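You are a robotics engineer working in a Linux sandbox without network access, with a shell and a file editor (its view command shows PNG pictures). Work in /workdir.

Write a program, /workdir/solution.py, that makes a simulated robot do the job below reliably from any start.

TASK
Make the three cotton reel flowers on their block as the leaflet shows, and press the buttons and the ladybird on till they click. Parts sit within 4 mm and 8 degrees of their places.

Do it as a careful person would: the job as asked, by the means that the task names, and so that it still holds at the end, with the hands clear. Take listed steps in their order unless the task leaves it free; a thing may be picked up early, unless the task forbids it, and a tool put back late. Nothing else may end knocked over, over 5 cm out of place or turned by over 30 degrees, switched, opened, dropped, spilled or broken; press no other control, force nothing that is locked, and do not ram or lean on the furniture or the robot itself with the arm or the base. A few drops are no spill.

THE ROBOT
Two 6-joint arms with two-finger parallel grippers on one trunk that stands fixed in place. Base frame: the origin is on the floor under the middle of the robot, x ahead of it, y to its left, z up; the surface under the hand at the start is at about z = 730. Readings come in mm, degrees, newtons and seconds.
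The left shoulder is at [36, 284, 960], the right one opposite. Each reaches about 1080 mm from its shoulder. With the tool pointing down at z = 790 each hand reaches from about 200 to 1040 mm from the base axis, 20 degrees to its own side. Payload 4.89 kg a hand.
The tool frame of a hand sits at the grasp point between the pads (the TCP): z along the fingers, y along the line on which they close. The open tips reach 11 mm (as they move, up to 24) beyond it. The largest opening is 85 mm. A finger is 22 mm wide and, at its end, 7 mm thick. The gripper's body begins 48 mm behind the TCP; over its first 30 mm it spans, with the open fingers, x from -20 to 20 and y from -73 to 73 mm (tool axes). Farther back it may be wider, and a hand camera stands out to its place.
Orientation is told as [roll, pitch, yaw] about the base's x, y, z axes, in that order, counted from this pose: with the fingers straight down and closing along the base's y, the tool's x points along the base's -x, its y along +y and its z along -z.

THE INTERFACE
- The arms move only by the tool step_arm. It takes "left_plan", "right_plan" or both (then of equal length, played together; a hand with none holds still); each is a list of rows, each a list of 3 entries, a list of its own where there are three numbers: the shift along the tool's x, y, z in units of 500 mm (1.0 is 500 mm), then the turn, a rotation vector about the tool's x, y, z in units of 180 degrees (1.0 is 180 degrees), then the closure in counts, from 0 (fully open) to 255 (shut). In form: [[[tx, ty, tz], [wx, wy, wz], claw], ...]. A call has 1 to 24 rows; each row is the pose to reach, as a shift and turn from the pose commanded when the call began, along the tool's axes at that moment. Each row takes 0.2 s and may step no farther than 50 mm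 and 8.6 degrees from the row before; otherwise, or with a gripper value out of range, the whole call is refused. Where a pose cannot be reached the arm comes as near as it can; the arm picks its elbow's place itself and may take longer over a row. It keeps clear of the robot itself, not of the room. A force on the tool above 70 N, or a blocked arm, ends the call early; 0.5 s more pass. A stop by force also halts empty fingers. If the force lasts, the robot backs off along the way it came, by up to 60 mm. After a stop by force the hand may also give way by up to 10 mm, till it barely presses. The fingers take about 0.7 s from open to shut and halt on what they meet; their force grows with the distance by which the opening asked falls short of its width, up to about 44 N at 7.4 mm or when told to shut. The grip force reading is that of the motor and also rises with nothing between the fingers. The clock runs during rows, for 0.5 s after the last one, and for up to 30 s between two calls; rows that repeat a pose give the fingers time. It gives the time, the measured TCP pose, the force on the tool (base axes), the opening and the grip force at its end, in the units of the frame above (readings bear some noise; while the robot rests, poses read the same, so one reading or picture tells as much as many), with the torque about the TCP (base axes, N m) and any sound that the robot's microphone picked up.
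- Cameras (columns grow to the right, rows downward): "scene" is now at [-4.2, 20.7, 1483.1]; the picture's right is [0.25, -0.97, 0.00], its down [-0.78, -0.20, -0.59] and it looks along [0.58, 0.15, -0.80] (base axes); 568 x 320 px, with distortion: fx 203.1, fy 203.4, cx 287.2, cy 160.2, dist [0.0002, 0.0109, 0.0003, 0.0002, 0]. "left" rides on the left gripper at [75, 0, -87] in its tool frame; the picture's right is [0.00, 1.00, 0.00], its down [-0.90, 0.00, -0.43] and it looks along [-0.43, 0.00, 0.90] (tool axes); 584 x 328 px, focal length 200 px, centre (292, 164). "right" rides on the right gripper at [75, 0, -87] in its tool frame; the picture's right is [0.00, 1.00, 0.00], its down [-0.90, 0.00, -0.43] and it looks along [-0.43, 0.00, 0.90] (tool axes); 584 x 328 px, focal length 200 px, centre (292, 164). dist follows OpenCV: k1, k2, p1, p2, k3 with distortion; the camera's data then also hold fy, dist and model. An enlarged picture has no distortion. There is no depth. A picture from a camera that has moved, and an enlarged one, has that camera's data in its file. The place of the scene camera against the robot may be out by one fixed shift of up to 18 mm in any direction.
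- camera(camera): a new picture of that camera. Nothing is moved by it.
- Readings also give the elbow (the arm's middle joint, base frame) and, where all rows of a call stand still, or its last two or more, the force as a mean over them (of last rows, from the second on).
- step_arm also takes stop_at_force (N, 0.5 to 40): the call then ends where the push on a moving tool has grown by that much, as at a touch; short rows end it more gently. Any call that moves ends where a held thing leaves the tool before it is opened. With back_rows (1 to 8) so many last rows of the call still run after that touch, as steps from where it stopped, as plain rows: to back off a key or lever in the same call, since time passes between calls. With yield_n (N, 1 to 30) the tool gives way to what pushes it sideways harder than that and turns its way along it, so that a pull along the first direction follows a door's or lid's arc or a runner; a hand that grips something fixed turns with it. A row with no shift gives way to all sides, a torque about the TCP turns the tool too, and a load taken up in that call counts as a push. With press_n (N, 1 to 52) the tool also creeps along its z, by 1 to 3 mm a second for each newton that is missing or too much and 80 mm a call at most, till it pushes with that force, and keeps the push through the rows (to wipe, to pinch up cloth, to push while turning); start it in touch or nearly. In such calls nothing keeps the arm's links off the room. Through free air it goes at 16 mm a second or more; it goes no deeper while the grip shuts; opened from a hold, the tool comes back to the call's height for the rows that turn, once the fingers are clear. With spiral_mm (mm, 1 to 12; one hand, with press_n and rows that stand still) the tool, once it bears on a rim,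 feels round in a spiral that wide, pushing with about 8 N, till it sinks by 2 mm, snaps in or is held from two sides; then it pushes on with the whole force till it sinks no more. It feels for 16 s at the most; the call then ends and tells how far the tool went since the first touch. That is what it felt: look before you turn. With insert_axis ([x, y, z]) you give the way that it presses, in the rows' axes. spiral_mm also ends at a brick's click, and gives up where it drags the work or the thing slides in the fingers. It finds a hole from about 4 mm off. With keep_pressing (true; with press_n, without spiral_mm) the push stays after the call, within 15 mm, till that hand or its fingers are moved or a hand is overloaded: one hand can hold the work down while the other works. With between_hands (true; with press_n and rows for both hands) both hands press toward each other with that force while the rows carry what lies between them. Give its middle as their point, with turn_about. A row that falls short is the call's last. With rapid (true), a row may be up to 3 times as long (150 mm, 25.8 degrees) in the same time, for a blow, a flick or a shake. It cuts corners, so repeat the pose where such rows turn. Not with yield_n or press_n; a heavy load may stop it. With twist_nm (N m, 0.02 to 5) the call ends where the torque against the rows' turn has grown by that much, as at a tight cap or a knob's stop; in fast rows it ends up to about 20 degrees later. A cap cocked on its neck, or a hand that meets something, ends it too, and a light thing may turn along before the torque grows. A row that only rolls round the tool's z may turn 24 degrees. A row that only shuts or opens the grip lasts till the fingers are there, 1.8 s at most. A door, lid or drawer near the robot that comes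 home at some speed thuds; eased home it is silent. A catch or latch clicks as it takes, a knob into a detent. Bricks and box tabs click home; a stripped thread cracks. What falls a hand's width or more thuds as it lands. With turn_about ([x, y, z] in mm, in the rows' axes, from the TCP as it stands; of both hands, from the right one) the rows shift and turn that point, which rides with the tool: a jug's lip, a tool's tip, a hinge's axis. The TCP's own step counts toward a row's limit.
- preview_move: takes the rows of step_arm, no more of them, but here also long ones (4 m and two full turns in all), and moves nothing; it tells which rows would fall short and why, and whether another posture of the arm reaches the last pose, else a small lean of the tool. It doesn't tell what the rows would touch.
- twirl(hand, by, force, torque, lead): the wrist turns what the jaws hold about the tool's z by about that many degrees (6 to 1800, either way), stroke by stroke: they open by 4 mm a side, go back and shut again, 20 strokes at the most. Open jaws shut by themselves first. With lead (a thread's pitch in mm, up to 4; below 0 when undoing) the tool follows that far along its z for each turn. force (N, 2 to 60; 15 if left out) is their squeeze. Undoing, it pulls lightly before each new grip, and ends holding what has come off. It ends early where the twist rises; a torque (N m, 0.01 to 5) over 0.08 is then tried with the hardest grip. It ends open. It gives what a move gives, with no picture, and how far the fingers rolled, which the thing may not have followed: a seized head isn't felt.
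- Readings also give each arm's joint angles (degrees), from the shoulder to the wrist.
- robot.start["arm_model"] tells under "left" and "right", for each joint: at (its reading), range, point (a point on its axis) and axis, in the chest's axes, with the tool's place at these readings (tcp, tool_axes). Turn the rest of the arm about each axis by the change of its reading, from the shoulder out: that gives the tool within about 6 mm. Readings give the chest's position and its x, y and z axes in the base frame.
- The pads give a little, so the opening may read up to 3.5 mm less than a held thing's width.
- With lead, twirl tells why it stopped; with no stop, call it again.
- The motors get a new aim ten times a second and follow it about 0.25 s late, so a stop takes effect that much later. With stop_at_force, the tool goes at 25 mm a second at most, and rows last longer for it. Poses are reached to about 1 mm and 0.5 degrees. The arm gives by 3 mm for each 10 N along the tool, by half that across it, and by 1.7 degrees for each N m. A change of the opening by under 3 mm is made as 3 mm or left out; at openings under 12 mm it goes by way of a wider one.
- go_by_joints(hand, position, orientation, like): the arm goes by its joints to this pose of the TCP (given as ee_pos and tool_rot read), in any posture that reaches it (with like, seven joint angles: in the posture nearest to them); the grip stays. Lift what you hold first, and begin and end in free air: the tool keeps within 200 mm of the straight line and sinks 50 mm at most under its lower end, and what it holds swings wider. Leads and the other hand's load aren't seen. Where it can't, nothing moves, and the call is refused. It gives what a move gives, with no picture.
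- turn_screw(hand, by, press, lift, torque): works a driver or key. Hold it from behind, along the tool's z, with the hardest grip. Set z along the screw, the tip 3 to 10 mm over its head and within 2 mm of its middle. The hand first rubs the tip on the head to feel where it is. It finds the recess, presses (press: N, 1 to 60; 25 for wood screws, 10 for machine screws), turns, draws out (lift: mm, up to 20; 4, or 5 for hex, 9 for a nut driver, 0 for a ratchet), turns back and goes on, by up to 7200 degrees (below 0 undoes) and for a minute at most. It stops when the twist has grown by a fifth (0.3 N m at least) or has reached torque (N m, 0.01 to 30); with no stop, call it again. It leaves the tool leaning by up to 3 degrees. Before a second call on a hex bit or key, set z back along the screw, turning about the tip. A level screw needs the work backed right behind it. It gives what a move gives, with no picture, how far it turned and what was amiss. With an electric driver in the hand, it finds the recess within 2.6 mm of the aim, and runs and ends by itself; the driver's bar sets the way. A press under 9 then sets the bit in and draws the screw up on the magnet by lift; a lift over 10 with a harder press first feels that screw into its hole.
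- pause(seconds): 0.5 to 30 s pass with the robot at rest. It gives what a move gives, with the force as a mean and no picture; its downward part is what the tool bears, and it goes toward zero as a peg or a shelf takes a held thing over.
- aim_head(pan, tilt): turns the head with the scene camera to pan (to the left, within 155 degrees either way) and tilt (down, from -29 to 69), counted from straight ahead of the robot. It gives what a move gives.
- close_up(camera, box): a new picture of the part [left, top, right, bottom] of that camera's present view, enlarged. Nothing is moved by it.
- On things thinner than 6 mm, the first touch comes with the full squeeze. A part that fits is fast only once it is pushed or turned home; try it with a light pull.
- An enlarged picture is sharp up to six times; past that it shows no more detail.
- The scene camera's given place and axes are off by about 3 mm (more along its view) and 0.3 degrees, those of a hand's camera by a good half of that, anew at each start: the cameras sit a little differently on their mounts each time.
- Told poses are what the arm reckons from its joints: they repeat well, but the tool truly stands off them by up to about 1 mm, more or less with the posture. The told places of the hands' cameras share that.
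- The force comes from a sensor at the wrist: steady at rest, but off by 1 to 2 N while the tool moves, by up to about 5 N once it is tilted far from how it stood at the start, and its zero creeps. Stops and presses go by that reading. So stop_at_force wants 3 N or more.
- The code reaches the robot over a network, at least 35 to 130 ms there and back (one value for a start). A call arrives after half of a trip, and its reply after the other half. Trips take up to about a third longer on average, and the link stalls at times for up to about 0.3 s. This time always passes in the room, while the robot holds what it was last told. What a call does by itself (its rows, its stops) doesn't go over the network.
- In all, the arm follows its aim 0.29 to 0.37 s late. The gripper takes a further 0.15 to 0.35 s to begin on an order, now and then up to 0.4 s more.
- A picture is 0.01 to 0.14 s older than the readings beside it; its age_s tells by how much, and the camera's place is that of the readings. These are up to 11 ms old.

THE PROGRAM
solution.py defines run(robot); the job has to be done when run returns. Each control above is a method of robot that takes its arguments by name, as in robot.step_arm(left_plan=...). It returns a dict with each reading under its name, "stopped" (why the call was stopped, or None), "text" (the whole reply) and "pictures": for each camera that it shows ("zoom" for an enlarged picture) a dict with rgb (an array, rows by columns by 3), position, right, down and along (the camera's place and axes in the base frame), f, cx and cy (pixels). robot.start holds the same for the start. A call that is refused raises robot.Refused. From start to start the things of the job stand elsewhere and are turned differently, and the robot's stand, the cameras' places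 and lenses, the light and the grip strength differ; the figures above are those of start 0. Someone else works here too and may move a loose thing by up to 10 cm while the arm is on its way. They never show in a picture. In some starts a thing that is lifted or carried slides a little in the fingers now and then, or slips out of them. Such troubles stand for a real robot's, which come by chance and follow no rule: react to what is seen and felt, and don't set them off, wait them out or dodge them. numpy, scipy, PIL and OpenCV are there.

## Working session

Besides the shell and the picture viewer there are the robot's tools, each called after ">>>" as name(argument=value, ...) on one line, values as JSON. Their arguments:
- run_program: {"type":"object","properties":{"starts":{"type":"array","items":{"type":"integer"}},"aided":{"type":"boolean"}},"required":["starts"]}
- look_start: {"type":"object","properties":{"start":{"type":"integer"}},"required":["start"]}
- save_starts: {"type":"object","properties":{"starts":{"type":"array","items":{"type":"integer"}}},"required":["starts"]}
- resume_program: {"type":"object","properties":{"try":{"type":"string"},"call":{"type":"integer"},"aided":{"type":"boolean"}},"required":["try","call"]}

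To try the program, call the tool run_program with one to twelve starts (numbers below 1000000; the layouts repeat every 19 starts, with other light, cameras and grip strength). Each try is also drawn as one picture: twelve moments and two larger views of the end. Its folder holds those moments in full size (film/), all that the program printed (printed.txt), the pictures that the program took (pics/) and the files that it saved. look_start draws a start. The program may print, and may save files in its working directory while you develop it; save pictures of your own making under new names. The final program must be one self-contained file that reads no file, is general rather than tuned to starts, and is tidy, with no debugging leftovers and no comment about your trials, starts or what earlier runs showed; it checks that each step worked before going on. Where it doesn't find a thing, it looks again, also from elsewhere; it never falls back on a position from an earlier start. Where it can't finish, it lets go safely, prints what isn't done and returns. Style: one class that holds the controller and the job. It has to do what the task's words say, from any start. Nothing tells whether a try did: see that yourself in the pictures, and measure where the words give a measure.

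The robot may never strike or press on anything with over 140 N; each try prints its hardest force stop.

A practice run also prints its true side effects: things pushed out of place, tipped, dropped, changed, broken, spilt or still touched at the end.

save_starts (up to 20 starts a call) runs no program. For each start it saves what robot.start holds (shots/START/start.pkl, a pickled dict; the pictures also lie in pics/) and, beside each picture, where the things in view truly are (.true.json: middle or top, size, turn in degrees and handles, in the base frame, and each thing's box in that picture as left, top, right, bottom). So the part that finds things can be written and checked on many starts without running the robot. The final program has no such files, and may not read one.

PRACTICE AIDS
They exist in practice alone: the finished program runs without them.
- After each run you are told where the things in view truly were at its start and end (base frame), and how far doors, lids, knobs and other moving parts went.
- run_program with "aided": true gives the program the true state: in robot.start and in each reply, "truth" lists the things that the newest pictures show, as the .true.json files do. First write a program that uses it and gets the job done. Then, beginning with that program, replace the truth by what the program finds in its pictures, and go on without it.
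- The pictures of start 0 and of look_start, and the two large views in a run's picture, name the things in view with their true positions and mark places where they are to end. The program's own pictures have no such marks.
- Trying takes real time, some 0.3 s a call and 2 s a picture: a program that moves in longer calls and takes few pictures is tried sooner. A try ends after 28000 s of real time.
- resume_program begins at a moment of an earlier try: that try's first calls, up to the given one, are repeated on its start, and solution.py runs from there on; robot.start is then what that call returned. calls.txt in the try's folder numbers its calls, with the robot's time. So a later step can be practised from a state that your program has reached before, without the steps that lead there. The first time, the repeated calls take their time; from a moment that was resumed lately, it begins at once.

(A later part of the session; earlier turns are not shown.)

View /workdir/pics/m1.png

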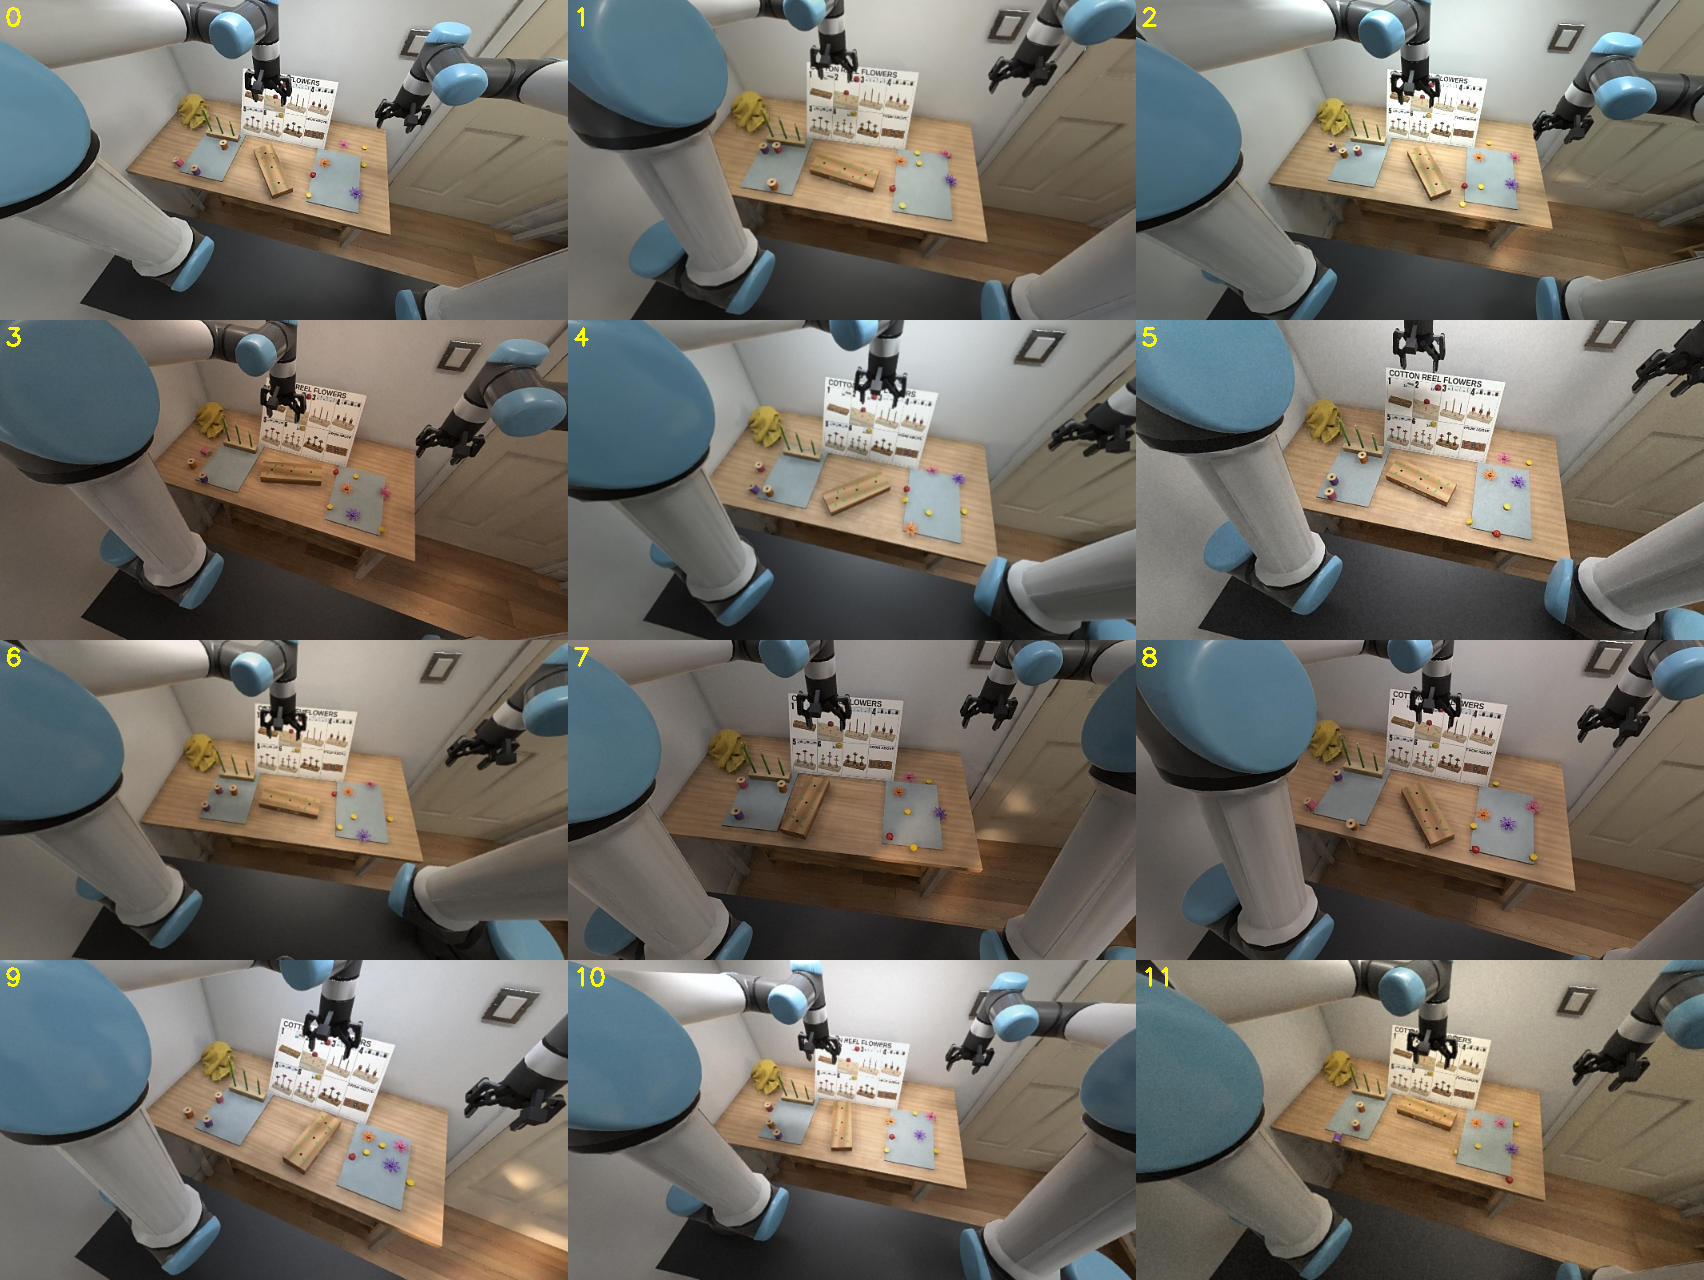

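```bash
cd /workdir; grep -E "===|block|leaflet" all_truth.txt | paste - - - | cut -c1-200; echo; grep -E "===|reel" all_truth.txt | awk '/===/{printf "\n%s ",$3; next}{printf "| %s %s%s%s t%s ",$1,$4,$5,$6,$11}'; echo;  grep -E "===|tin" all_truth.txt | awk '/===/{printf "\n%s ",$3; next}{printf "| %s %s%s%s t%s ",$1,$4,$5,$6,$11}'; echo; grep -E "===|button|lady" all_truth.txt | awk '/===/{printf "\n%s ",$3; next}{printf "| %s %s%s%s t%s ",$2,$3,$4,$5,$10}'
cat > solution.py <<'EOF'
import numpy as np, cv2
def run(robot):
    r=robot.step_arm(left_plan=[[[0.08*(i+1)*0.5,0.08*(i+1),-0.02*(i+1)],[0,0,0],0] for i in range(6)])
    print(r['text'])
    T={t['name']:t for t in robot.start['truth']}
    c=np.array(T['flower leaflet']['centre'])
    r=robot.camera(camera='scene')
    p=r['pictures']['scene']
    b=[t for t in r['truth'] if t['name']=='flower leaflet'][0]['box']
    print(b, r['text'])
    r=robot.close_up(camera='scene',box=b)
    print(r['text'], {k:v for k,v in r['pictures']['zoom'].items() if k!='rgb'}, r['pictures']['zoom']['rgb'].shape)
    l,t,rr,bb=b
    mx,my=(l+rr)//2,(t+bb)//2
    for bx in ([l,t,mx+5,my+5],[mx-5,t,rr,my+5],[l,my-5,mx+5,bb],[mx-5,my-5,rr,bb]):
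        r=robot.close_up(camera='scene',box=bx)
        print(r['text'], {k:v for k,v in r['pictures']['zoom'].items() if k!='rgb'}, r['pictures']['zoom']['rgb'].shape)
EOF
```

```text
=== start 0	   flower block [452.0, 192.0, 751.0] [250.0, 88.0, 42.0] 37.0 0 [730.0, 772.0]	   flower leaflet [726.0, 200.0, 863.0] [420.0, 193.0, 265.0] -90.0 0 [730.0, 995.0]
=== start 1	   flower block [465.0, 153.0, 751.0] [250.0, 88.0, 42.0] -98.0 0 [730.0, 772.0]	   flower leaflet [717.0, 147.0, 863.0] [420.0, 193.0, 265.0] -89.0 0 [730.0, 995.0]
=== start 2	   flower block [508.0, 80.0, 751.0] [250.0, 88.0, 42.0] 33.0 0 [730.0, 772.0]	   flower leaflet [776.0, 100.0, 863.0] [420.0, 193.0, 265.0] -90.0 0 [730.0, 995.0]
=== start 3	   flower block [556.0, 203.0, 751.0] [250.0, 88.0, 42.0] 104.0 0 [730.0, 772.0]	   flower leaflet [776.0, 200.0, 863.0] [420.0, 193.0, 265.0] -90.0 0 [730.0, 995.0]
=== start 4	   flower block [407.0, 110.0, 751.0] [250.0, 88.0, 42.0] 130.0 0 [730.0, 772.0]	   flower leaflet [676.0, 100.0, 863.0] [420.0, 193.0, 265.0] -90.0 0 [730.0, 995.0]
=== start 5	   flower block [435.0, 120.0, 751.0] [250.0, 88.0, 42.0] -105.0 0 [730.0, 772.0]	   flower leaflet [676.0, 100.0, 863.0] [420.0, 193.0, 265.0] -90.0 0 [730.0, 995.0]
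=== start 6	   flower block [472.0, 66.0, 751.0] [250.0, 88.0, 42.0] -95.0 0 [730.0, 772.0]	   flower leaflet [726.0, 50.0, 863.0] [420.0, 193.0, 265.0] -90.0 0 [730.0, 995.0]
=== start 7	   flower block [512.0, 250.0, 751.0] [250.0, 88.0, 42.0] 172.0 0 [730.0, 772.0]	   flower leaflet [776.0, 150.0, 863.0] [420.0, 193.0, 265.0] -90.0 0 [730.0, 995.0]
=== start 8	   flower block [496.0, 138.0, 751.0] [250.0, 88.0, 42.0] -141.0 0 [730.0, 772.0]	   flower leaflet [776.0, 150.0, 863.0] [420.0, 193.0, 265.0] -90.0 0 [730.0, 995.0]
=== start 9	   flower block [471.0, 145.0, 751.0] [250.0, 88.0, 42.0] -12.0 0 [730.0, 772.0]	   flower leaflet [726.0, 200.0, 863.0] [420.0, 193.0, 265.0] -90.0 0 [730.0, 995.0]
=== start 10	   flower block [480.0, 178.0, 751.0] [250.0, 88.0, 42.0] -167.0 0 [730.0, 772.0]	   flower leaflet [726.0, 150.0, 863.0] [420.0, 193.0, 265.0] -90.0 0 [730.0, 995.0]
=== start 11	   flower block [596.0, 188.0, 751.0] [250.0, 88.0, 42.0] -98.0 0 [730.0, 772.0]	   flower leaflet [776.0, 200.0, 863.0] [420.0, 193.0, 265.0] -90.0 0 [730.0, 995.0]
=== start 12	   flower block [431.0, 260.0, 751.0] [250.0, 88.0, 42.0] 35.0 0 [730.0, 772.0]	   flower leaflet [676.0, 250.0, 863.0] [420.0, 193.0, 265.0] -90.0 0 [730.0, 995.0]
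=== start 13	   flower block [570.0, 75.0, 751.0] [250.0, 88.0, 42.0] 45.0 0 [730.0, 772.0]	=== start 14
   flower block [406.0, 175.0, 751.0] [250.0, 88.0, 42.0] -160.0 0 [730.0, 772.0]	   flower leaflet [676.0, 150.0, 863.0] [420.0, 193.0, 265.0] -90.0 0 [730.0, 995.0]	=== start 15
   flower block [459.0, 133.0, 751.0] [250.0, 88.0, 42.0] 42.0 0 [730.0, 772.0]	   flower leaflet [714.0, 101.0, 863.0] [420.0, 193.0, 265.0] -89.0 0 [730.0, 995.0]	=== start 16
   flower block [576.0, 280.0, 751.0] [250.0, 88.0, 42.0] -82.0 0 [730.0, 772.0]	   flower leaflet [826.0, 250.0, 863.0] [420.0, 193.0, 265.0] -90.0 0 [730.0, 995.0]	=== start 17
   flower block [560.0, 201.0, 751.0] [250.0, 88.0, 42.0] -84.0 0 [730.0, 772.0]	   flower leaflet [826.0, 200.0, 863.0] [420.0, 193.0, 265.0] -90.0 0 [730.0, 995.0]	=== start 18
   flower block [436.0, 71.0, 751.0] [250.0, 88.0, 42.0] 47.0 0 [730.0, 772.0]	   flower leaflet [676.0, 50.0, 863.0] [420.0, 193.0, 265.0] -90.0 0 [730.0, 995.0]	


0 | orange [521.0,444.0,758.0] t0 | pink [385.0,597.0,754.0] t18 | purple [362.0,501.0,758.0] t0 
1 | orange [354.0,391.0,758.0] t0 | pink [518.0,442.0,758.0] t0 | purple [505.0,493.0,758.0] t0 
2 | orange [530.0,456.0,758.0] t0 | pink [553.0,401.0,758.0] t0 | purple [561.0,526.0,750.0] t0 
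3 | orange [462.0,628.0,750.0] t0 | pink [551.0,616.0,745.0] t90 | purple [407.0,534.0,758.0] t0 
4 | orange [326.0,435.0,758.0] t0 | pink [426.0,523.0,750.0] t0 | purple [326.0,497.0,754.0] t17 
5 | orange [489.0,364.0,758.0] t0 | pink [312.0,420.0,758.0] t0 | purple [370.0,436.0,758.0] t0 
6 | orange [493.0,318.0,758.0] t0 | pink [490.0,388.0,758.0] t0 | purple [394.0,407.0,758.0] t0 
7 | orange [579.0,361.0,758.0] t0 | pink [579.0,519.0,758.0] t0 | purple [439.0,478.0,758.0] t0 
8 | orange [382.0,364.0,754.0] t18 | pink [424.0,547.0,754.0] t17 | purple [572.0,512.0,758.0] t0 
9 | orange [392.0,631.0,750.0] t0 | pink [503.0,564.0,758.0] t0 | purple [383.0,534.0,758.0] t0 
10 | orange [413.0,492.0,758.0] t0 | pink [508.0,549.0,750.0] t0 | purple [368.0,436.0,758.0] t0 
11 | orange [537.0,474.0,758.0] t0 | pink [440.0,447.0,758.0] t0 | purple [368.0,498.0,745.0] t90 
12 | pink [477.0,538.0,758.0] t0 | purple [413.0,536.0,758.0] t0 
13 | orange [576.0,445.0,750.0] t0 | pink [617.0,275.0,758.0] t0 | purple [530.0,378.0,758.0] t0 
14 | orange [309.0,497.0,758.0] t0 | pink [374.0,505.0,758.0] t0 | purple [329.0,368.0,758.0] t0 
15 | orange [437.0,371.0,758.0] t0 | pink [507.0,332.0,758.0] t0 | purple [485.0,435.0,758.0] t0 
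16 | orange [643.0,519.0,758.0] t0 | pink [538.0,666.0,745.0] t90 | purple [631.0,573.0,758.0] t0 
17 | orange [520.0,526.0,758.0] t0 | pink [545.0,411.0,758.0] t0 | purple [627.0,572.0,758.0] t0 
18 | orange [329.0,475.0,750.0] t0 | pink [385.0,343.0,758.0] t0 | purple [307.0,287.0,758.0] t0 

0 | orange [551.0,-23.0,744.0] t0 | pink [688.0,-98.0,736.0] t0 | purple [432.0,-168.0,744.0] t0 
1 | orange [563.0,-53.0,744.0] t0 | pink [635.0,-229.0,742.0] t21 | purple [507.0,-244.0,742.0] t20 
2 | orange [625.0,-131.0,744.0] t0 | pink [656.0,-293.0,740.0] t16 | purple [507.0,-265.0,744.0] t0 
3 | orange [561.0,-34.0,744.0] t0 | pink [591.0,-184.0,743.0] t24 | purple [449.0,-76.0,744.0] t0 
4 | orange [313.0,-107.0,744.0] t0 | pink [588.0,-171.0,742.0] t19 | purple [569.0,-276.0,744.0] t0 
5 | orange [525.0,-131.0,744.0] t0 | pink [624.0,-184.0,736.0] t0 | purple [515.0,-237.0,744.0] t0 
6 | orange [575.0,-181.0,744.0] t0 | pink [633.0,-281.0,743.0] t23 | purple [366.0,-237.0,744.0] t0 
7 | orange [625.0,-81.0,744.0] t0 | pink [713.0,-121.0,736.0] t0 | purple [543.0,-233.0,743.0] t23 
8 | orange [545.0,-57.0,744.0] t0 | pink [622.0,-227.0,744.0] t0 | purple [527.0,-144.0,744.0] t0 
9 | orange [575.0,-31.0,744.0] t0 | pink [580.0,-147.0,744.0] t0 | purple [490.0,-128.0,744.0] t0 
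10 | orange [552.0,-38.0,744.0] t0 | pink [616.0,-221.0,744.0] t0 | purple [499.0,-170.0,744.0] t0 
11 | orange [608.0,-30.0,744.0] t0 | pink [635.0,-129.0,744.0] t0 | purple [519.0,-179.0,744.0] t0 
12 | orange [525.0,19.0,744.0] t0 | pink [557.0,-117.0,744.0] t0 | purple [460.0,-61.0,744.0] t0 
13 | orange [532.0,-135.0,744.0] t0 | pink [785.0,-328.0,736.0] t0 | purple [666.0,-215.0,744.0] t0 
14 | orange [469.0,-18.0,740.0] t16 | pink [589.0,-157.0,741.0] t19 | purple [478.0,-194.0,744.0] t0 
15 | orange [335.0,-246.0,741.0] t20 | pink [563.0,-202.0,744.0] t0 | purple [520.0,-293.0,741.0] t17 
16 | orange [675.0,19.0,744.0] t0 | pink [703.0,-135.0,742.0] t21 | purple [800.0,-43.0,736.0] t0 
17 | orange [590.0,-8.0,744.0] t0 | pink [467.0,-189.0,741.0] t19 | purple [607.0,-146.0,744.0] t0 
18 | orange [525.0,-181.0,744.0] t0 | pink [468.0,-299.0,744.0] t0 | purple [631.0,-220.0,736.0] t0 

0 | ladybird [474.0,15.0,745.0] t0 | button [373.0,15.0,743.0] t0 | button [584.0,-195.0,735.0] t0 | button [689.0,-195.0,735.0] t0 
1 | ladybird [432.0,-32.0,743.0] t28 | button [367.0,-73.0,743.0] t0 | button [560.0,-123.0,743.0] t0 | button [611.0,-115.0,743.0] t0 
2 | ladybird [465.0,-75.0,743.0] t34 | button [385.0,-74.0,735.0] t0 | button [470.0,-142.0,743.0] t0 | button [721.0,-179.0,735.0] t0 
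3 | ladybird [634.0,27.0,743.0] t28 | button [424.0,-185.0,741.0] t40 | button [451.0,12.0,743.0] t0 | button [633.0,-58.0,743.0] t0 
4 | ladybird [470.0,-74.0,743.0] t36 | button [385.0,-165.0,743.0] t0 | button [419.0,-75.0,741.0] t41 | button [425.0,-294.0,735.0] t0 
5 | ladybird [293.0,-165.0,743.0] t31 | button [319.0,-75.0,741.0] t40 | button [399.0,-197.0,743.0] t0 | button [619.0,-281.0,735.0] t0 
6 | ladybird [553.0,-120.0,742.0] t23 | button [387.0,-145.0,743.0] t0 | button [444.0,-201.0,743.0] t0 | button [459.0,-349.0,735.0] t0 
7 | ladybird [424.0,-56.0,745.0] t0 | button [395.0,-135.0,741.0] t38 | button [532.0,-114.0,743.0] t0 | button [695.0,-199.0,735.0] t0 
8 | ladybird [403.0,-49.0,745.0] t0 | button [420.0,-226.0,743.0] t0 | button [486.0,-31.0,743.0] t0 | button [705.0,-90.0,735.0] t0 
9 | ladybird [468.0,1.0,745.0] t0 | button [454.0,-194.0,735.0] t0 | button [503.0,-40.0,743.0] t0 | button [555.0,-85.0,743.0] t0 
10 | ladybird [465.0,-51.0,745.0] t0 | button [392.0,-35.0,743.0] t0 | button [432.0,-238.0,740.0] t29 | button [613.0,-147.0,743.0] t0 
11 | ladybird [387.0,-177.0,737.0] t0 | button [440.0,32.0,741.0] t84 | button [489.0,-50.0,743.0] t0 | button [650.0,-195.0,735.0] t0 
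12 | ladybird [388.0,16.0,745.0] t0 | button [388.0,-103.0,743.0] t0 | button [462.0,61.0,743.0] t0 | button [485.0,-145.0,735.0] t0 
13 | ladybird [445.0,-160.0,742.0] t25 | button [487.0,-223.0,743.0] t0 | button [602.0,-133.0,743.0] t0 | button [742.0,-208.0,740.0] t31 
14 | ladybird [542.0,-45.0,745.0] t0 | button [286.0,-162.0,741.0] t90 | button [311.0,-248.0,735.0] t0 | button [392.0,-248.0,735.0] t0 
15 | ladybird [414.0,-104.0,745.0] t0 | button [411.0,-259.0,743.0] t0 | button [484.0,-93.0,743.0] t0 | button [641.0,-190.0,735.0] t0 
16 | ladybird [440.0,57.0,742.0] t26 | button [474.0,-103.0,743.0] t0 | button [539.0,43.0,743.0] t0 | button [566.0,-59.0,743.0] t0 
17 | ladybird [503.0,27.0,742.0] t29 | button [453.0,26.0,740.0] t34 | button [557.0,-72.0,743.0] t0 | button [720.0,-192.0,735.0] t0 
18 | ladybird [348.0,-188.0,745.0] t0 | button [310.0,-287.0,743.0] t0 | button [385.0,-116.0,735.0] t0 | button [541.0,-327.0,743.0] t0 
```

>>> run_program(starts=[0], aided=true)

```text
start 0: the program crashed; ended at 2 s after 2 calls; force stops 0; side effects: none; picture: runs/002_start0/film.png
truly, at the start (base frame, mm): flower block middle [452.0, 192.0, 751.0], turned 37.0 degrees; short green stem middle [585.0, 422.0, 801.0], turned 90.0 degrees; pink cotton reel middle [385.0, 597.0, 754.0], turned 36.0 degrees; pink tin flower middle [688.0, -98.0, 736.0], turned -139.0 degrees; long green stem middle [585.0, 538.0, 828.0], turned 90.0 degrees; purple cotton reel middle [362.0, 501.0, 758.0], turned -24.0 degrees; purple tin flower middle [432.0, -168.0, 744.0], turned -97.0 degrees; medium green stem middle [585.0, 480.0, 814.0], turned 90.0 degrees; orange cotton reel middle [521.0, 444.0, 758.0], turned 92.0 degrees; orange tin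 flower middle [551.0, -23.0, 744.0], turned -15.0 degrees; yellow button middle [373.0, 15.0, 743.0], turned -180.0 degrees; yellow button middle [689.0, -195.0, 735.0], turned 102.0 degrees; yellow button middle [584.0, -195.0, 735.0], turned 44.0 degrees; wooden ladybird middle [474.0, 15.0, 745.0], turned 38.0 degrees; petal board middle [490.0, -80.0, 734.0], turned -90.0 degrees; flower leaflet middle [726.0, 200.0, 863.0], turned -90.0 degrees
truly, at the end (base frame, mm): flower block middle [452.0, 192.0, 751.0], turned 37.0 degrees; short green stem middle [585.0, 422.0, 801.0], turned 90.0 degrees; pink cotton reel middle [385.0, 597.0, 754.0], turned 36.0 degrees; pink tin flower middle [688.0, -98.0, 736.0], turned -139.0 degrees; long green stem middle [585.0, 538.0, 828.0], turned 90.0 degrees; purple cotton reel middle [362.0, 501.0, 758.0], turned -24.0 degrees; purple tin flower middle [432.0, -168.0, 744.0], turned -97.0 degrees; medium green stem middle [585.0, 480.0, 814.0], turned 90.0 degrees; orange cotton reel middle [521.0, 444.0, 758.0], turned 92.0 degrees; orange tin flower middle [551.0, -23.0, 744.0], turned -15.0 degrees; yellow button middle [373.0, 15.0, 743.0], turned -180.0 degrees; yellow button middle [689.0, -195.0, 735.0], turned 102.0 degrees; yellow button middle [584.0, -195.0, 735.0], turned 44.0 degrees; wooden ladybird middle [474.0, 15.0, 745.0], turned 38.0 degrees; petal board middle [490.0, -80.0, 734.0], turned -90.0 degrees; stem board middle [490.0, 480.0, 747.0], turned -90.0 degrees
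clock: 2.0
left_ee_pos: [402.0, 443.7, 1113.3]
left_tool_rot: [-0.2, -0.2, 0.0]
left_contact_force: [0.6, -0.1, 0.5]
left_wrist_torque: [0.03, 0.08, 0.0]
left_opening: 85.0
left_gripper_force: 0.0
left_joint angles: [-27.1, -24.6, 0.0, 113.3, 88.8, 89.8, -27.2]
left_elbow: [-93.8, 333.2, 1346.0]
right_ee_pos: [564.4, -216.0, 994.6]
right_tool_rot: [0.0, 0.0, 0.0]
right_contact_force: [0.0, 0.5, -0.5]
right_wrist_torque: [-0.07, -0.01, 0.0]
right_opening: 85.0
right_gripper_force: 0.1
right_joint angles: [7.7, 8.5, 0.0, 103.0, 111.5, 90.0, 7.8]
right_elbow: [121.0, -405.0, 1380.0]
left joints allow a turn about the tool's z of: [140.0, -200.0]
chest position: [0.1, 0.0, 960.1]
chest axes: [[1.0, 0.0001, 0.0], [-0.0001, 1.0, 0.0], [0.0, 0.0, 1.0]]
head pan, tilt: [14.2, 53.5]
Traceback (most recent call last):
  File "solution.py", line 9, in run
    b=[t for t in r['truth'] if t['name']=='flower leaflet'][0]['box']
      ~~~~~~~~~~~~~~~~~~~~~~~~~~~~~~~~~~~~~~~~~~~~~~~~~~~~~~^^^
IndexError: list index out of range
```

>>> run_program(starts=[0], aided=true)

```text
start 0: the program crashed; ended at 2 s after 2 calls; force stops 0; side effects: none; picture: runs/003_start0/film.png
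truly, at the start (base frame, mm): flower block middle [452.0, 192.0, 751.0], turned 37.0 degrees; short green stem middle [585.0, 422.0, 801.0], turned 90.0 degrees; pink cotton reel middle [385.0, 597.0, 754.0], turned 36.0 degrees; pink tin flower middle [688.0, -98.0, 736.0], turned -139.0 degrees; long green stem middle [585.0, 538.0, 828.0], turned 90.0 degrees; purple cotton reel middle [362.0, 501.0, 758.0], turned -24.0 degrees; purple tin flower middle [432.0, -168.0, 744.0], turned -97.0 degrees; medium green stem middle [585.0, 480.0, 814.0], turned 90.0 degrees; orange cotton reel middle [521.0, 444.0, 758.0], turned 92.0 degrees; orange tin flower middle [551.0, -23.0, 744.0], turned -15.0 degrees; yellow button middle [373.0, 15.0, 743.0], turned -180.0 degrees; yellow button middle [689.0, -195.0, 735.0], turned 102.0 degrees; yellow button middle [584.0, -195.0, 735.0], turned 44.0 degrees; wooden ladybird middle [474.0, 15.0, 745.0], turned 38.0 degrees; petal board middle [490.0, -80.0, 734.0], turned -90.0 degrees; flower leaflet middle [726.0, 200.0, 863.0], turned -90.0 degrees
truly, at the end (base frame, mm): flower block middle [452.0, 192.0, 751.0], turned 37.0 degrees; short green stem middle [585.0, 422.0, 801.0], turned 90.0 degrees; pink cotton reel middle [385.0, 597.0, 754.0], turned 36.0 degrees; pink tin flower middle [688.0, -98.0, 736.0], turned -139.0 degrees; long green stem middle [585.0, 538.0, 828.0], turned 90.0 degrees; purple cotton reel middle [362.0, 501.0, 758.0], turned -24.0 degrees; purple tin flower middle [432.0, -168.0, 744.0], turned -97.0 degrees; medium green stem middle [585.0, 480.0, 814.0], turned 90.0 degrees; orange cotton reel middle [521.0, 444.0, 758.0], turned 92.0 degrees; orange tin flower middle [551.0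, -23.0, 744.0], turned -15.0 degrees; yellow button middle [373.0, 15.0, 743.0], turned -180.0 degrees; yellow button middle [689.0, -195.0, 735.0], turned 102.0 degrees; yellow button middle [584.0, -195.0, 735.0], turned 44.0 degrees; wooden ladybird middle [474.0, 15.0, 745.0], turned 38.0 degrees; petal board middle [490.0, -80.0, 734.0], turned -90.0 degrees; stem board middle [490.0, 480.0, 747.0], turned -90.0 degrees
dict_keys([])
Traceback (most recent call last):
  File "solution.py", line 7, in run
    b=T['flower leaflet']['box']
      ~~~~~~~~~~~~~~~~~~~^^^^^^^
KeyError: 'box'
```

```bash
cd /workdir; 
cat > solution.py <<'EOF'
import numpy as np, cv2
def run(robot):
    r=robot.step_arm(left_plan=[[[0.0,0.08*(i+1),0.0],[0,0,0],0] for i in range(7)])
    print(robot.start['truth'])
    r=robot.camera(camera='scene')
    b=[241, 68, 338, 149]
    r=robot.close_up(camera='scene',box=b)
    print(r['text'], {k:v for k,v in r['pictures']['zoom'].items() if k!='rgb'}, r['pictures']['zoom']['rgb'].shape)
    l,t,rr,bb=b
    mx,my=(l+rr)//2,(t+bb)//2
    for bx in ([l,t,mx+5,my+5],[mx-5,t,rr,my+5],[l,my-5,mx+5,bb],[mx-5,my-5,rr,bb]):
        r=robot.close_up(camera='scene',box=bx)
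        print({k:v for k,v in r['pictures']['zoom'].items() if k!='rgb'}, r['pictures']['zoom']['rgb'].shape)
EOF
```

```text
(no output)
```

>>> run_program(starts=[0], aided=true)

```text
start 0: the program ran to its end; ended at 3 s after 7 calls; force stops 0; side effects: none; picture: runs/004_start0/film.png
truly, at the start (base frame, mm): flower block middle [452.0, 192.0, 751.0], turned 37.0 degrees; short green stem middle [585.0, 422.0, 801.0], turned 90.0 degrees; pink cotton reel middle [385.0, 597.0, 754.0], turned 36.0 degrees; pink tin flower middle [688.0, -98.0, 736.0], turned -139.0 degrees; long green stem middle [585.0, 538.0, 828.0], turned 90.0 degrees; purple cotton reel middle [362.0, 501.0, 758.0], turned -24.0 degrees; purple tin flower middle [432.0, -168.0, 744.0], turned -97.0 degrees; medium green stem middle [585.0, 480.0, 814.0], turned 90.0 degrees; orange cotton reel middle [521.0, 444.0, 758.0], turned 92.0 degrees; orange tin flower middle [551.0, -23.0, 744.0], turned -15.0 degrees; yellow button middle [373.0, 15.0, 743.0], turned -180.0 degrees; yellow button middle [689.0, -195.0, 735.0], turned 102.0 degrees; yellow button middle [584.0, -195.0, 735.0], turned 44.0 degrees; wooden ladybird middle [474.0, 15.0, 745.0], turned 38.0 degrees; petal board middle [490.0, -80.0, 734.0], turned -90.0 degrees; flower leaflet middle [726.0, 200.0, 863.0], turned -90.0 degrees
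truly, at the end (base frame, mm): flower block middle [452.0, 192.0, 751.0], turned 37.0 degrees; short green stem middle [585.0, 422.0, 801.0], turned 90.0 degrees; pink cotton reel middle [385.0, 597.0, 754.0], turned 36.0 degrees; pink tin flower middle [688.0, -98.0, 736.0], turned -139.0 degrees; long green stem middle [585.0, 538.0, 828.0], turned 90.0 degrees; purple cotton reel middle [362.0, 501.0, 758.0], turned -24.0 degrees; purple tin flower middle [432.0, -168.0, 744.0], turned -97.0 degrees; medium green stem middle [585.0, 480.0, 814.0], turned 90.0 degrees; orange cotton reel middle [521.0, 444.0, 758.0], turned 92.0 degrees; orange tin flower middle [551.0, -23.0, 744.0], turned -15.0 degrees; yellow button middle [373.0, 15.0, 743.0], turned -180.0 degrees; yellow button middle [689.0, -195.0, 735.0], turned 102.0 degrees; yellow button middle [584.0, -195.0, 735.0], turned 44.0 degrees; wooden ladybird middle [474.0, 15.0, 745.0], turned 38.0 degrees; petal board middle [490.0, -80.0, 734.0], turned -90.0 degrees; stem board middle [490.0, 480.0, 747.0], turned -90.0 degrees
yaw': 90.0, 'tilt': 0, 'foot_top_z': [744.0, 885.0]}, {'name': 'orange cotton reel', 'centre': [521.0, 444.0, 758.0], 'size': [32.0, 30.0, 40.0], 'yaw': 92.0, 'tilt': 0, 'foot_top_z': [738.0, 778.0]}, {'name': 'orange tin flower', 'centre': [551.0, -23.0, 744.0], 'size': [56.0, 57.0, 12.0], 'yaw': -15.0, 'tilt': 0, 'foot_top_z': [738.0, 750.0]}, {'name': 'yellow button', 'centre': [373.0, 15.0, 743.0], 'size': [22.0, 22.0, 11.0], 'yaw': -180.0, 'tilt': 0, 'foot_top_z': [738.0, 749.0]}, {'name': 'yellow button', 'centre': [689.0, -195.0, 735.0], 'size': [22.0, 22.0, 11.0], 'yaw': 102.0, 'tilt': 0, 'foot_top_z': [730.0, 741.0]}, {'name': 'yellow button', 'centre': [584.0, -195.0,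 735.0], 'size': [22.0, 22.0, 11.0], 'yaw': 44.0, 'tilt': 0, 'foot_top_z': [730.0, 741.0]}, {'name': 'wooden ladybird', 'centre': [474.0, 15.0, 745.0], 'size': [25.0, 28.0, 15.0], 'yaw': 38.0, 'tilt': 0, 'foot_top_z': [738.0, 753.0]}, {'name': 'petal board', 'centre': [490.0, -80.0, 734.0], 'size': [200.0, 280.0, 8.0], 'yaw': -90.0, 'tilt': 0, 'foot_top_z': [730.0, 738.0]}, {'name': 'flower leaflet', 'centre': [726.0, 200.0, 863.0], 'size': [420.0, 193.0, 265.0], 'yaw': -90.0, 'tilt': 0, 'foot_top_z': [730.0, 995.0]}]
3.95 times; it has an f, cx and cy of its own {'position': array([  -4.2,   20.7, 1483.1]), 'right': array([ 0.2453, -0.9695,  0.    ]), 'down': array([-0.7791, -0.1971, -0.595 ]), 'along': array([ 0.5769,  0.146 , -0.8037]), 'f': 801.4, 'cx': 274.7, 'cy': 363.1, 'age_s': 0.041} (319, 568, 3)
{'position': array([  -4.2,   20.8, 1483.1]), 'right': array([ 0.2453, -0.9695,  0.    ]), 'down': array([-0.7792, -0.1971, -0.595 ]), 'along': array([ 0.5768,  0.1459, -0.8037]), 'f': 1443.1, 'cx': 423.8, 'cy': 654.0, 'age_s': 0.042} (319, 568, 3)
{'position': array([  -4.2,   20.8, 1483.1]), 'right': array([ 0.2453, -0.9695,  0.    ]), 'down': array([-0.7792, -0.1971, -0.595 ]), 'along': array([ 0.5769,  0.1459, -0.8037]), 'f': 1443.1, 'cx': 114.7, 'cy': 654.0, 'age_s': 0.032} (319, 568, 3)
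{'position': array([  -4.2,   20.7, 1483.1]), 'right': array([ 0.2452, -0.9695,  0.    ]), 'down': array([-0.7792, -0.1971, -0.595 ]), 'along': array([ 0.5769,  0.1459, -0.8037]), 'f': 1410.5, 'cx': 420.7, 'cy': 396.7, 'age_s': 0.032} (319, 568, 3)
{'position': array([  -4.2,   20.7, 1483.1]), 'right': array([ 0.2452, -0.9695,  0.    ]), 'down': array([-0.7792, -0.1971, -0.595 ]), 'along': array([ 0.5769,  0.1459, -0.8037]), 'f': 1410.5, 'cx': 118.5, 'cy': 396.7, 'age_s': 0.032} (319, 568, 3)
```

```bash
cd /workdir; ls runs/004_start0/pics; cat > mont.py <<'EOF'
import sys,cv2,numpy as np
# usage: mont.py out cols scale files...
out,cols,sc=sys.argv[1],int(sys.argv[2]),float(sys.argv[3])
ims=[]
for f in sys.argv[4:]:
    im=cv2.imread(f); im=cv2.resize(im,None,fx=sc,fy=sc,interpolation=cv2.INTER_CUBIC if sc>1 else cv2.INTER_AREA)
    cv2.putText(im,f.split('/')[-1][:-4],(3,14),0,0.5,(0,255,255),1)
    ims.append(im)
H=max(i.shape[0] for i in ims);W=max(i.shape[1] for i in ims)
ims=[cv2.copyMakeBorder(i,0,H-i.shape[0],0,W-i.shape[1],0) for i in ims]
while len(ims)%cols: ims.append(ims[0]*0)
cv2.imwrite(out,np.vstack([np.hstack(ims[i:i+cols]) for i in range(0,len(ims),cols)]))
EOF
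python3 mont.py pics/a.png 2 1.7 runs/004_start0/pics/00[4-7]*.png
```

```text
000_left.json
000_left.png
000_right.json
000_right.png
000_scene.json
000_scene.png
002_scene.json
002_scene.png
003_zoom.json
003_zoom.png
004_zoom.json
004_zoom.png
005_zoom.json
005_zoom.png
006_zoom.json
006_zoom.png
007_zoom.json
007_zoom.png
```

View /workdir/pics/a.png

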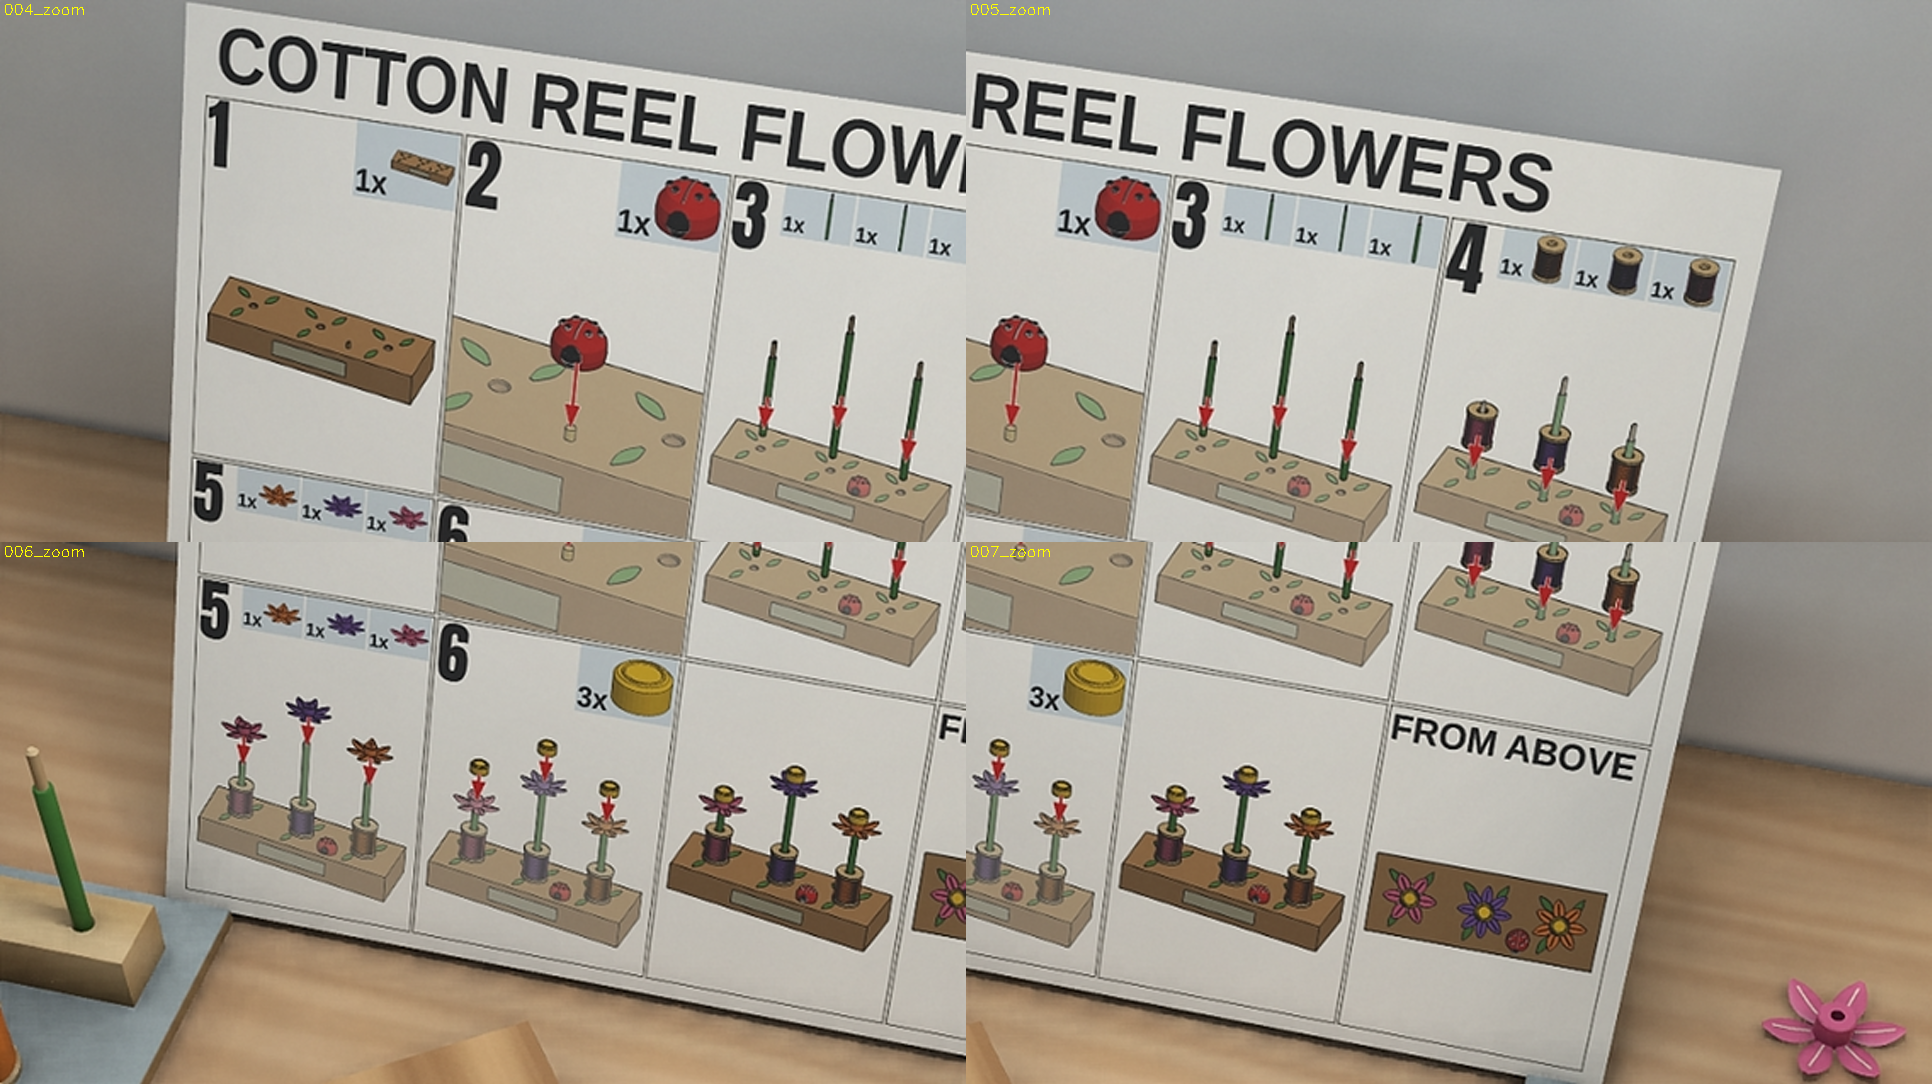

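```bash
cd /workdir; cat > dev0.py <<'EOF'
import numpy as np, cv2, pickle
from scipy.spatial.transform import Rotation as Rot
R0=np.diag([-1.,1,-1])
def rpy2R(r): return Rot.from_euler('xyz',r,degrees=True).as_matrix()@R0
def R2rpy(R): return Rot.from_matrix(R@R0).as_euler('xyz',degrees=True)
def toolR(yaw,pitch=0): return Rot.from_euler('z',yaw,degrees=True).as_matrix()@Rot.from_euler('y',pitch,degrees=True).as_matrix()@R0
class D:
    def __init__(s,robot):
        s.r=robot; s.s=robot.start; s.claw={'left':0,'right':0}; s.truth=robot.start.get('truth',[]); s.log=[]
    def pose(s,h): return np.array(s.s[h+'_ee_pos'],float),rpy2R(s.s[h+'_tool_rot'])
    def move(s,h,p=None,R=None,claw=None,step=45,astep=8,**kw):
        p0,Ra=s.pose(h)
        p=p0 if p is None else np.array(p,float); R=Ra if R is None else R
        if claw is not None: s.claw[h]=claw
        d=Ra.T@(p-p0); w=Rot.from_matrix(Ra.T@R).as_rotvec(degrees=True)
        n=int(max(1,np.ceil(np.linalg.norm(d)/step),np.ceil(np.linalg.norm(w)/astep)))
        if n>24:
            f=24/n
            s.s=s.r.step_arm(**{h+'_plan':[[list(d*(i+1)/n/500),list(w*(i+1)/n/180),s.claw[h]] for i in range(24)]},**kw)
            return s.move(h,p,R,step=step,astep=astep,**kw)
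        s.s=s.r.step_arm(**{h+'_plan':[[list(d*(i+1)/n/500),list(w*(i+1)/n/180),s.claw[h]] for i in range(n)]},**kw)
        q,Rq=s.pose(h)
        print(h,'move',np.round(p,1),'err',np.round(q-p,1),np.round(Rot.from_matrix(Rq@R.T).as_rotvec(degrees=True),2),s.s['stopped'],'F',s.s[h+'_contact_force'],'op',s.s[h+'_opening'])
        return s.s
    def cam(s,h):
        p,R=s.pose(h)
        return dict(position=p+R@[75,0,-87],right=R@[0,1,0],down=R@[-.903,0,-.43],along=R@[-.43,0,.903],f=200.1,cx=292,cy=164)
    def proj(s,c,P):
        d=np.array(P,float)-c['position']; z=d@c['along']
        return np.array([c['cx']+c['f']*(d@c['right'])/z,c['cy']+c['f']*(d@c['down'])/z]),z
    def pic(s,h):
        r=s.r.camera(camera=h); s.truth=r.get('truth',s.truth); return r['pictures'][h]
    def zoom(s,h,P,half):
        c=s.cam(h) if h!='scene' else s.r.start['pictures']['scene']
        (u,v),z=s.proj(c,P); r=half*c['f']/z
        box=[max(0,u-r*1.78),max(0,v-r),min(584 if h!='scene' else 568,u+r*1.78),min(328 if h!='scene' else 320,v+r)]
        r=s.r.close_up(camera=h,box=[float(b) for b in box]); z=r['pictures']['zoom']
        print('zoom',np.round(box,1),z['f'],z['cx'],z['cy'],z['rgb'].shape)
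        return z
    def T(s,name): return [t for t in s.r.start['truth'] if t['name']==name]
EOF
cat dev0.py > solution.py; cat >> solution.py <<'EOF'
def run(robot):
    d=D(robot)
    L=np.array(d.T('flower leaflet')[0]['centre'])
    # leaflet with the left hand
    d.move('left',[500,200,1000],toolR(0,-25))
    d.pic('left')
    for P in ([690,50,790],[690,150,790],[745,250,915],[745,50,915],[745,150,915],[745,350,915],[690,250,790],[690,350,790]):
        d.zoom('left',P,60)
    d.move('left',[540,70,900],toolR(0,-25))
    d.pic('left')
    d.zoom('left',[690,50,790],35)
    d.zoom('left',[690,150,790],50)
    d.move('left',[540,200,1000],toolR(0,0))
    B=np.array(d.T('flower block')[0]['centre'])
    d.move('left',[B[0],B[1],900],toolR(37+90,0))
    d.pic('left')
    e=np.array([np.cos(np.radians(37)),np.sin(np.radians(37)),0])
    for k in (-80,0,80): d.zoom('left',B+[0,0,21]+k*e,40)
    print(d.s['text'])
    d.zoom('scene',d.pose('left')[0]+[0,0,70],120)
    d.zoom('scene',d.pose('right')[0]+[0,0,70],120)
EOF
```

```text
(no output)
```

>>> run_program(starts=[0], aided=true)

```text
start 0: the program ran to its end; ended at 11 s after 22 calls; force stops 0; side effects: none; picture: runs/005_start0/film.png
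truly, at the start (base frame, mm): flower block middle [452.0, 192.0, 751.0], turned 37.0 degrees; short green stem middle [585.0, 422.0, 801.0], turned 90.0 degrees; pink cotton reel middle [385.0, 597.0, 754.0], turned 36.0 degrees; pink tin flower middle [688.0, -98.0, 736.0], turned -139.0 degrees; long green stem middle [585.0, 538.0, 828.0], turned 90.0 degrees; purple cotton reel middle [362.0, 501.0, 758.0], turned -24.0 degrees; purple tin flower middle [432.0, -168.0, 744.0], turned -97.0 degrees; medium green stem middle [585.0, 480.0, 814.0], turned 90.0 degrees; orange cotton reel middle [521.0, 444.0, 758.0], turned 92.0 degrees; orange tin flower middle [551.0, -23.0, 744.0], turned -15.0 degrees; yellow button middle [373.0, 15.0, 743.0], turned -180.0 degrees; yellow button middle [689.0, -195.0, 735.0], turned 102.0 degrees; yellow button middle [584.0, -195.0, 735.0], turned 44.0 degrees; wooden ladybird middle [474.0, 15.0, 745.0], turned 38.0 degrees; petal board middle [490.0, -80.0, 734.0], turned -90.0 degrees; flower leaflet middle [726.0, 200.0, 863.0], turned -90.0 degrees
truly, at the end (base frame, mm): flower block middle [452.0, 192.0, 751.0], turned 37.0 degrees; short green stem middle [585.0, 422.0, 801.0], turned 90.0 degrees; pink cotton reel middle [385.0, 597.0, 754.0], turned 36.0 degrees; pink tin flower middle [688.0, -98.0, 736.0], turned -139.0 degrees; long green stem middle [585.0, 538.0, 828.0], turned 90.0 degrees; purple cotton reel middle [362.0, 501.0, 758.0], turned -24.0 degrees; purple tin flower middle [432.0, -168.0, 744.0], turned -97.0 degrees; medium green stem middle [585.0, 480.0, 814.0], turned 90.0 degrees; orange cotton reel middle [521.0, 444.0, 758.0], turned 92.0 degrees; orange tin flower middle [551.0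, -23.0, 744.0], turned -15.0 degrees; yellow button middle [373.0, 15.0, 743.0], turned -180.0 degrees; yellow button middle [689.0, -195.0, 735.0], turned 102.0 degrees; yellow button middle [584.0, -195.0, 735.0], turned 44.0 degrees; wooden ladybird middle [474.0, 15.0, 745.0], turned 38.0 degrees; flower leaflet middle [726.0, 200.0, 863.0], turned -90.0 degrees; petal board middle [490.0, -80.0, 734.0], turned -90.0 degrees
left move [ 500.  200. 1000.] err [0.  0.2 0.3] [ 0.09 -0.    0.04] None F [-0.9, -1.0, 0.4] op 85.0
zoom [160.2 127.8 269.5 189.2] 1069.1 704.1 193.4 (328, 584, 3)
zoom [211.4 127.7 320.7 189.1] 1069.1 430.6 193.9 (328, 584, 3)
zoom [259.6 198.2 380.3 266. ] 968.2 156.8 -165.5 (328, 584, 3)
zoom [146.5 198.3 267.3 266.1] 967.5 703.4 -165.7 (328, 584, 3)
zoom [203.1 198.2 323.8 266. ] 968.2 430.1 -165.5 (328, 584, 3)
zoom [316.1 198.1 436.7 265.9] 968.2 -116.3 -165.0 (328, 584, 3)
zoom [262.6 127.7 371.8 189.1] 1069.1 157.4 193.9 (328, 584, 3)
zoom [313.7 127.7 422.9 189. ] 1070.3 -116.1 194.2 (328, 584, 3)
left move [540.  70. 900.] err [-0.4 -0.4 -0.6] [0.27 0.   0.13] None F [-1.0, -0.6, -0.3] op 85.0
zoom [236.1 168.5 320.3 215.8] 1387.8 387.7 -31.2 (328, 584, 3)
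zoom [285.6 158.3 405.6 225.7] 973.9 31.2 27.7 (328, 584, 3)
left move [ 540.  200. 1000.] err [0.8 0.5 0.4] [-0.4 -0.3 -0.1] None F [0.5, -0.2, 0.4] op 85.0
left move [452. 192. 900.] err [-0.6  0.3 -0.2] [-0.08  0.44  0.  ] None F [-0.3, 0.0, -0.6] op 85.0
zoom [298.7 105.8 424.7 176.5] 927.6 -31.1 269.9 (328, 584, 3)
zoom [227.8 105.9 354.1 176.8] 925.4 296.9 268.7 (328, 584, 3)
zoom [156.6 106.  283.1 177. ] 923.9 625.1 267.9 (328, 584, 3)
clock: 10.1
left_ee_pos: [451.4, 192.3, 899.8]
left_tool_rot: [0.4, -0.2, 127.0]
left_contact_force: [-0.3, 0.0, -0.6]
left_wrist_torque: [0.01, -0.03, 0.01]
left_opening: 85.0
left_gripper_force: 0.1
left_joint angles: [12.9, 3.4, 0.0, 124.6, 127.7, 89.8, 139.8]
left_elbow: [83.1, 408.0, 1384.1]
right_ee_pos: [564.4, -216.1, 994.5]
right_tool_rot: [0.0, 0.0, 0.0]
right_contact_force: [-0.1, 0.2, -0.3]
right_wrist_torque: [-0.03, -0.03, 0.02]
right_opening: 85.0
right_gripper_force: 0.1
right_joint angles: [7.7, 8.5, 0.0, 103.1, 111.5, 90.0, 7.8]
right_elbow: [121.0, -405.0, 1380.0]
left joints allow a turn about the tool's z of: [310.0, -30.0]
chest position: [0.1, 0.0, 960.1]
chest axes: [[1.0, 0.0, 0.0], [0.0, 1.0, 0.0], [0.0, 0.0, 1.0]]
head pan, tilt: [14.2, 53.5]
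zoom [209.4 101.2 333.3 170.8] 930.8 356.6 270.3 (319, 568, 3)
zoom [337.3  74.  475.  151.4] 838.8 -204.2 355.3 (319, 568, 3)
```

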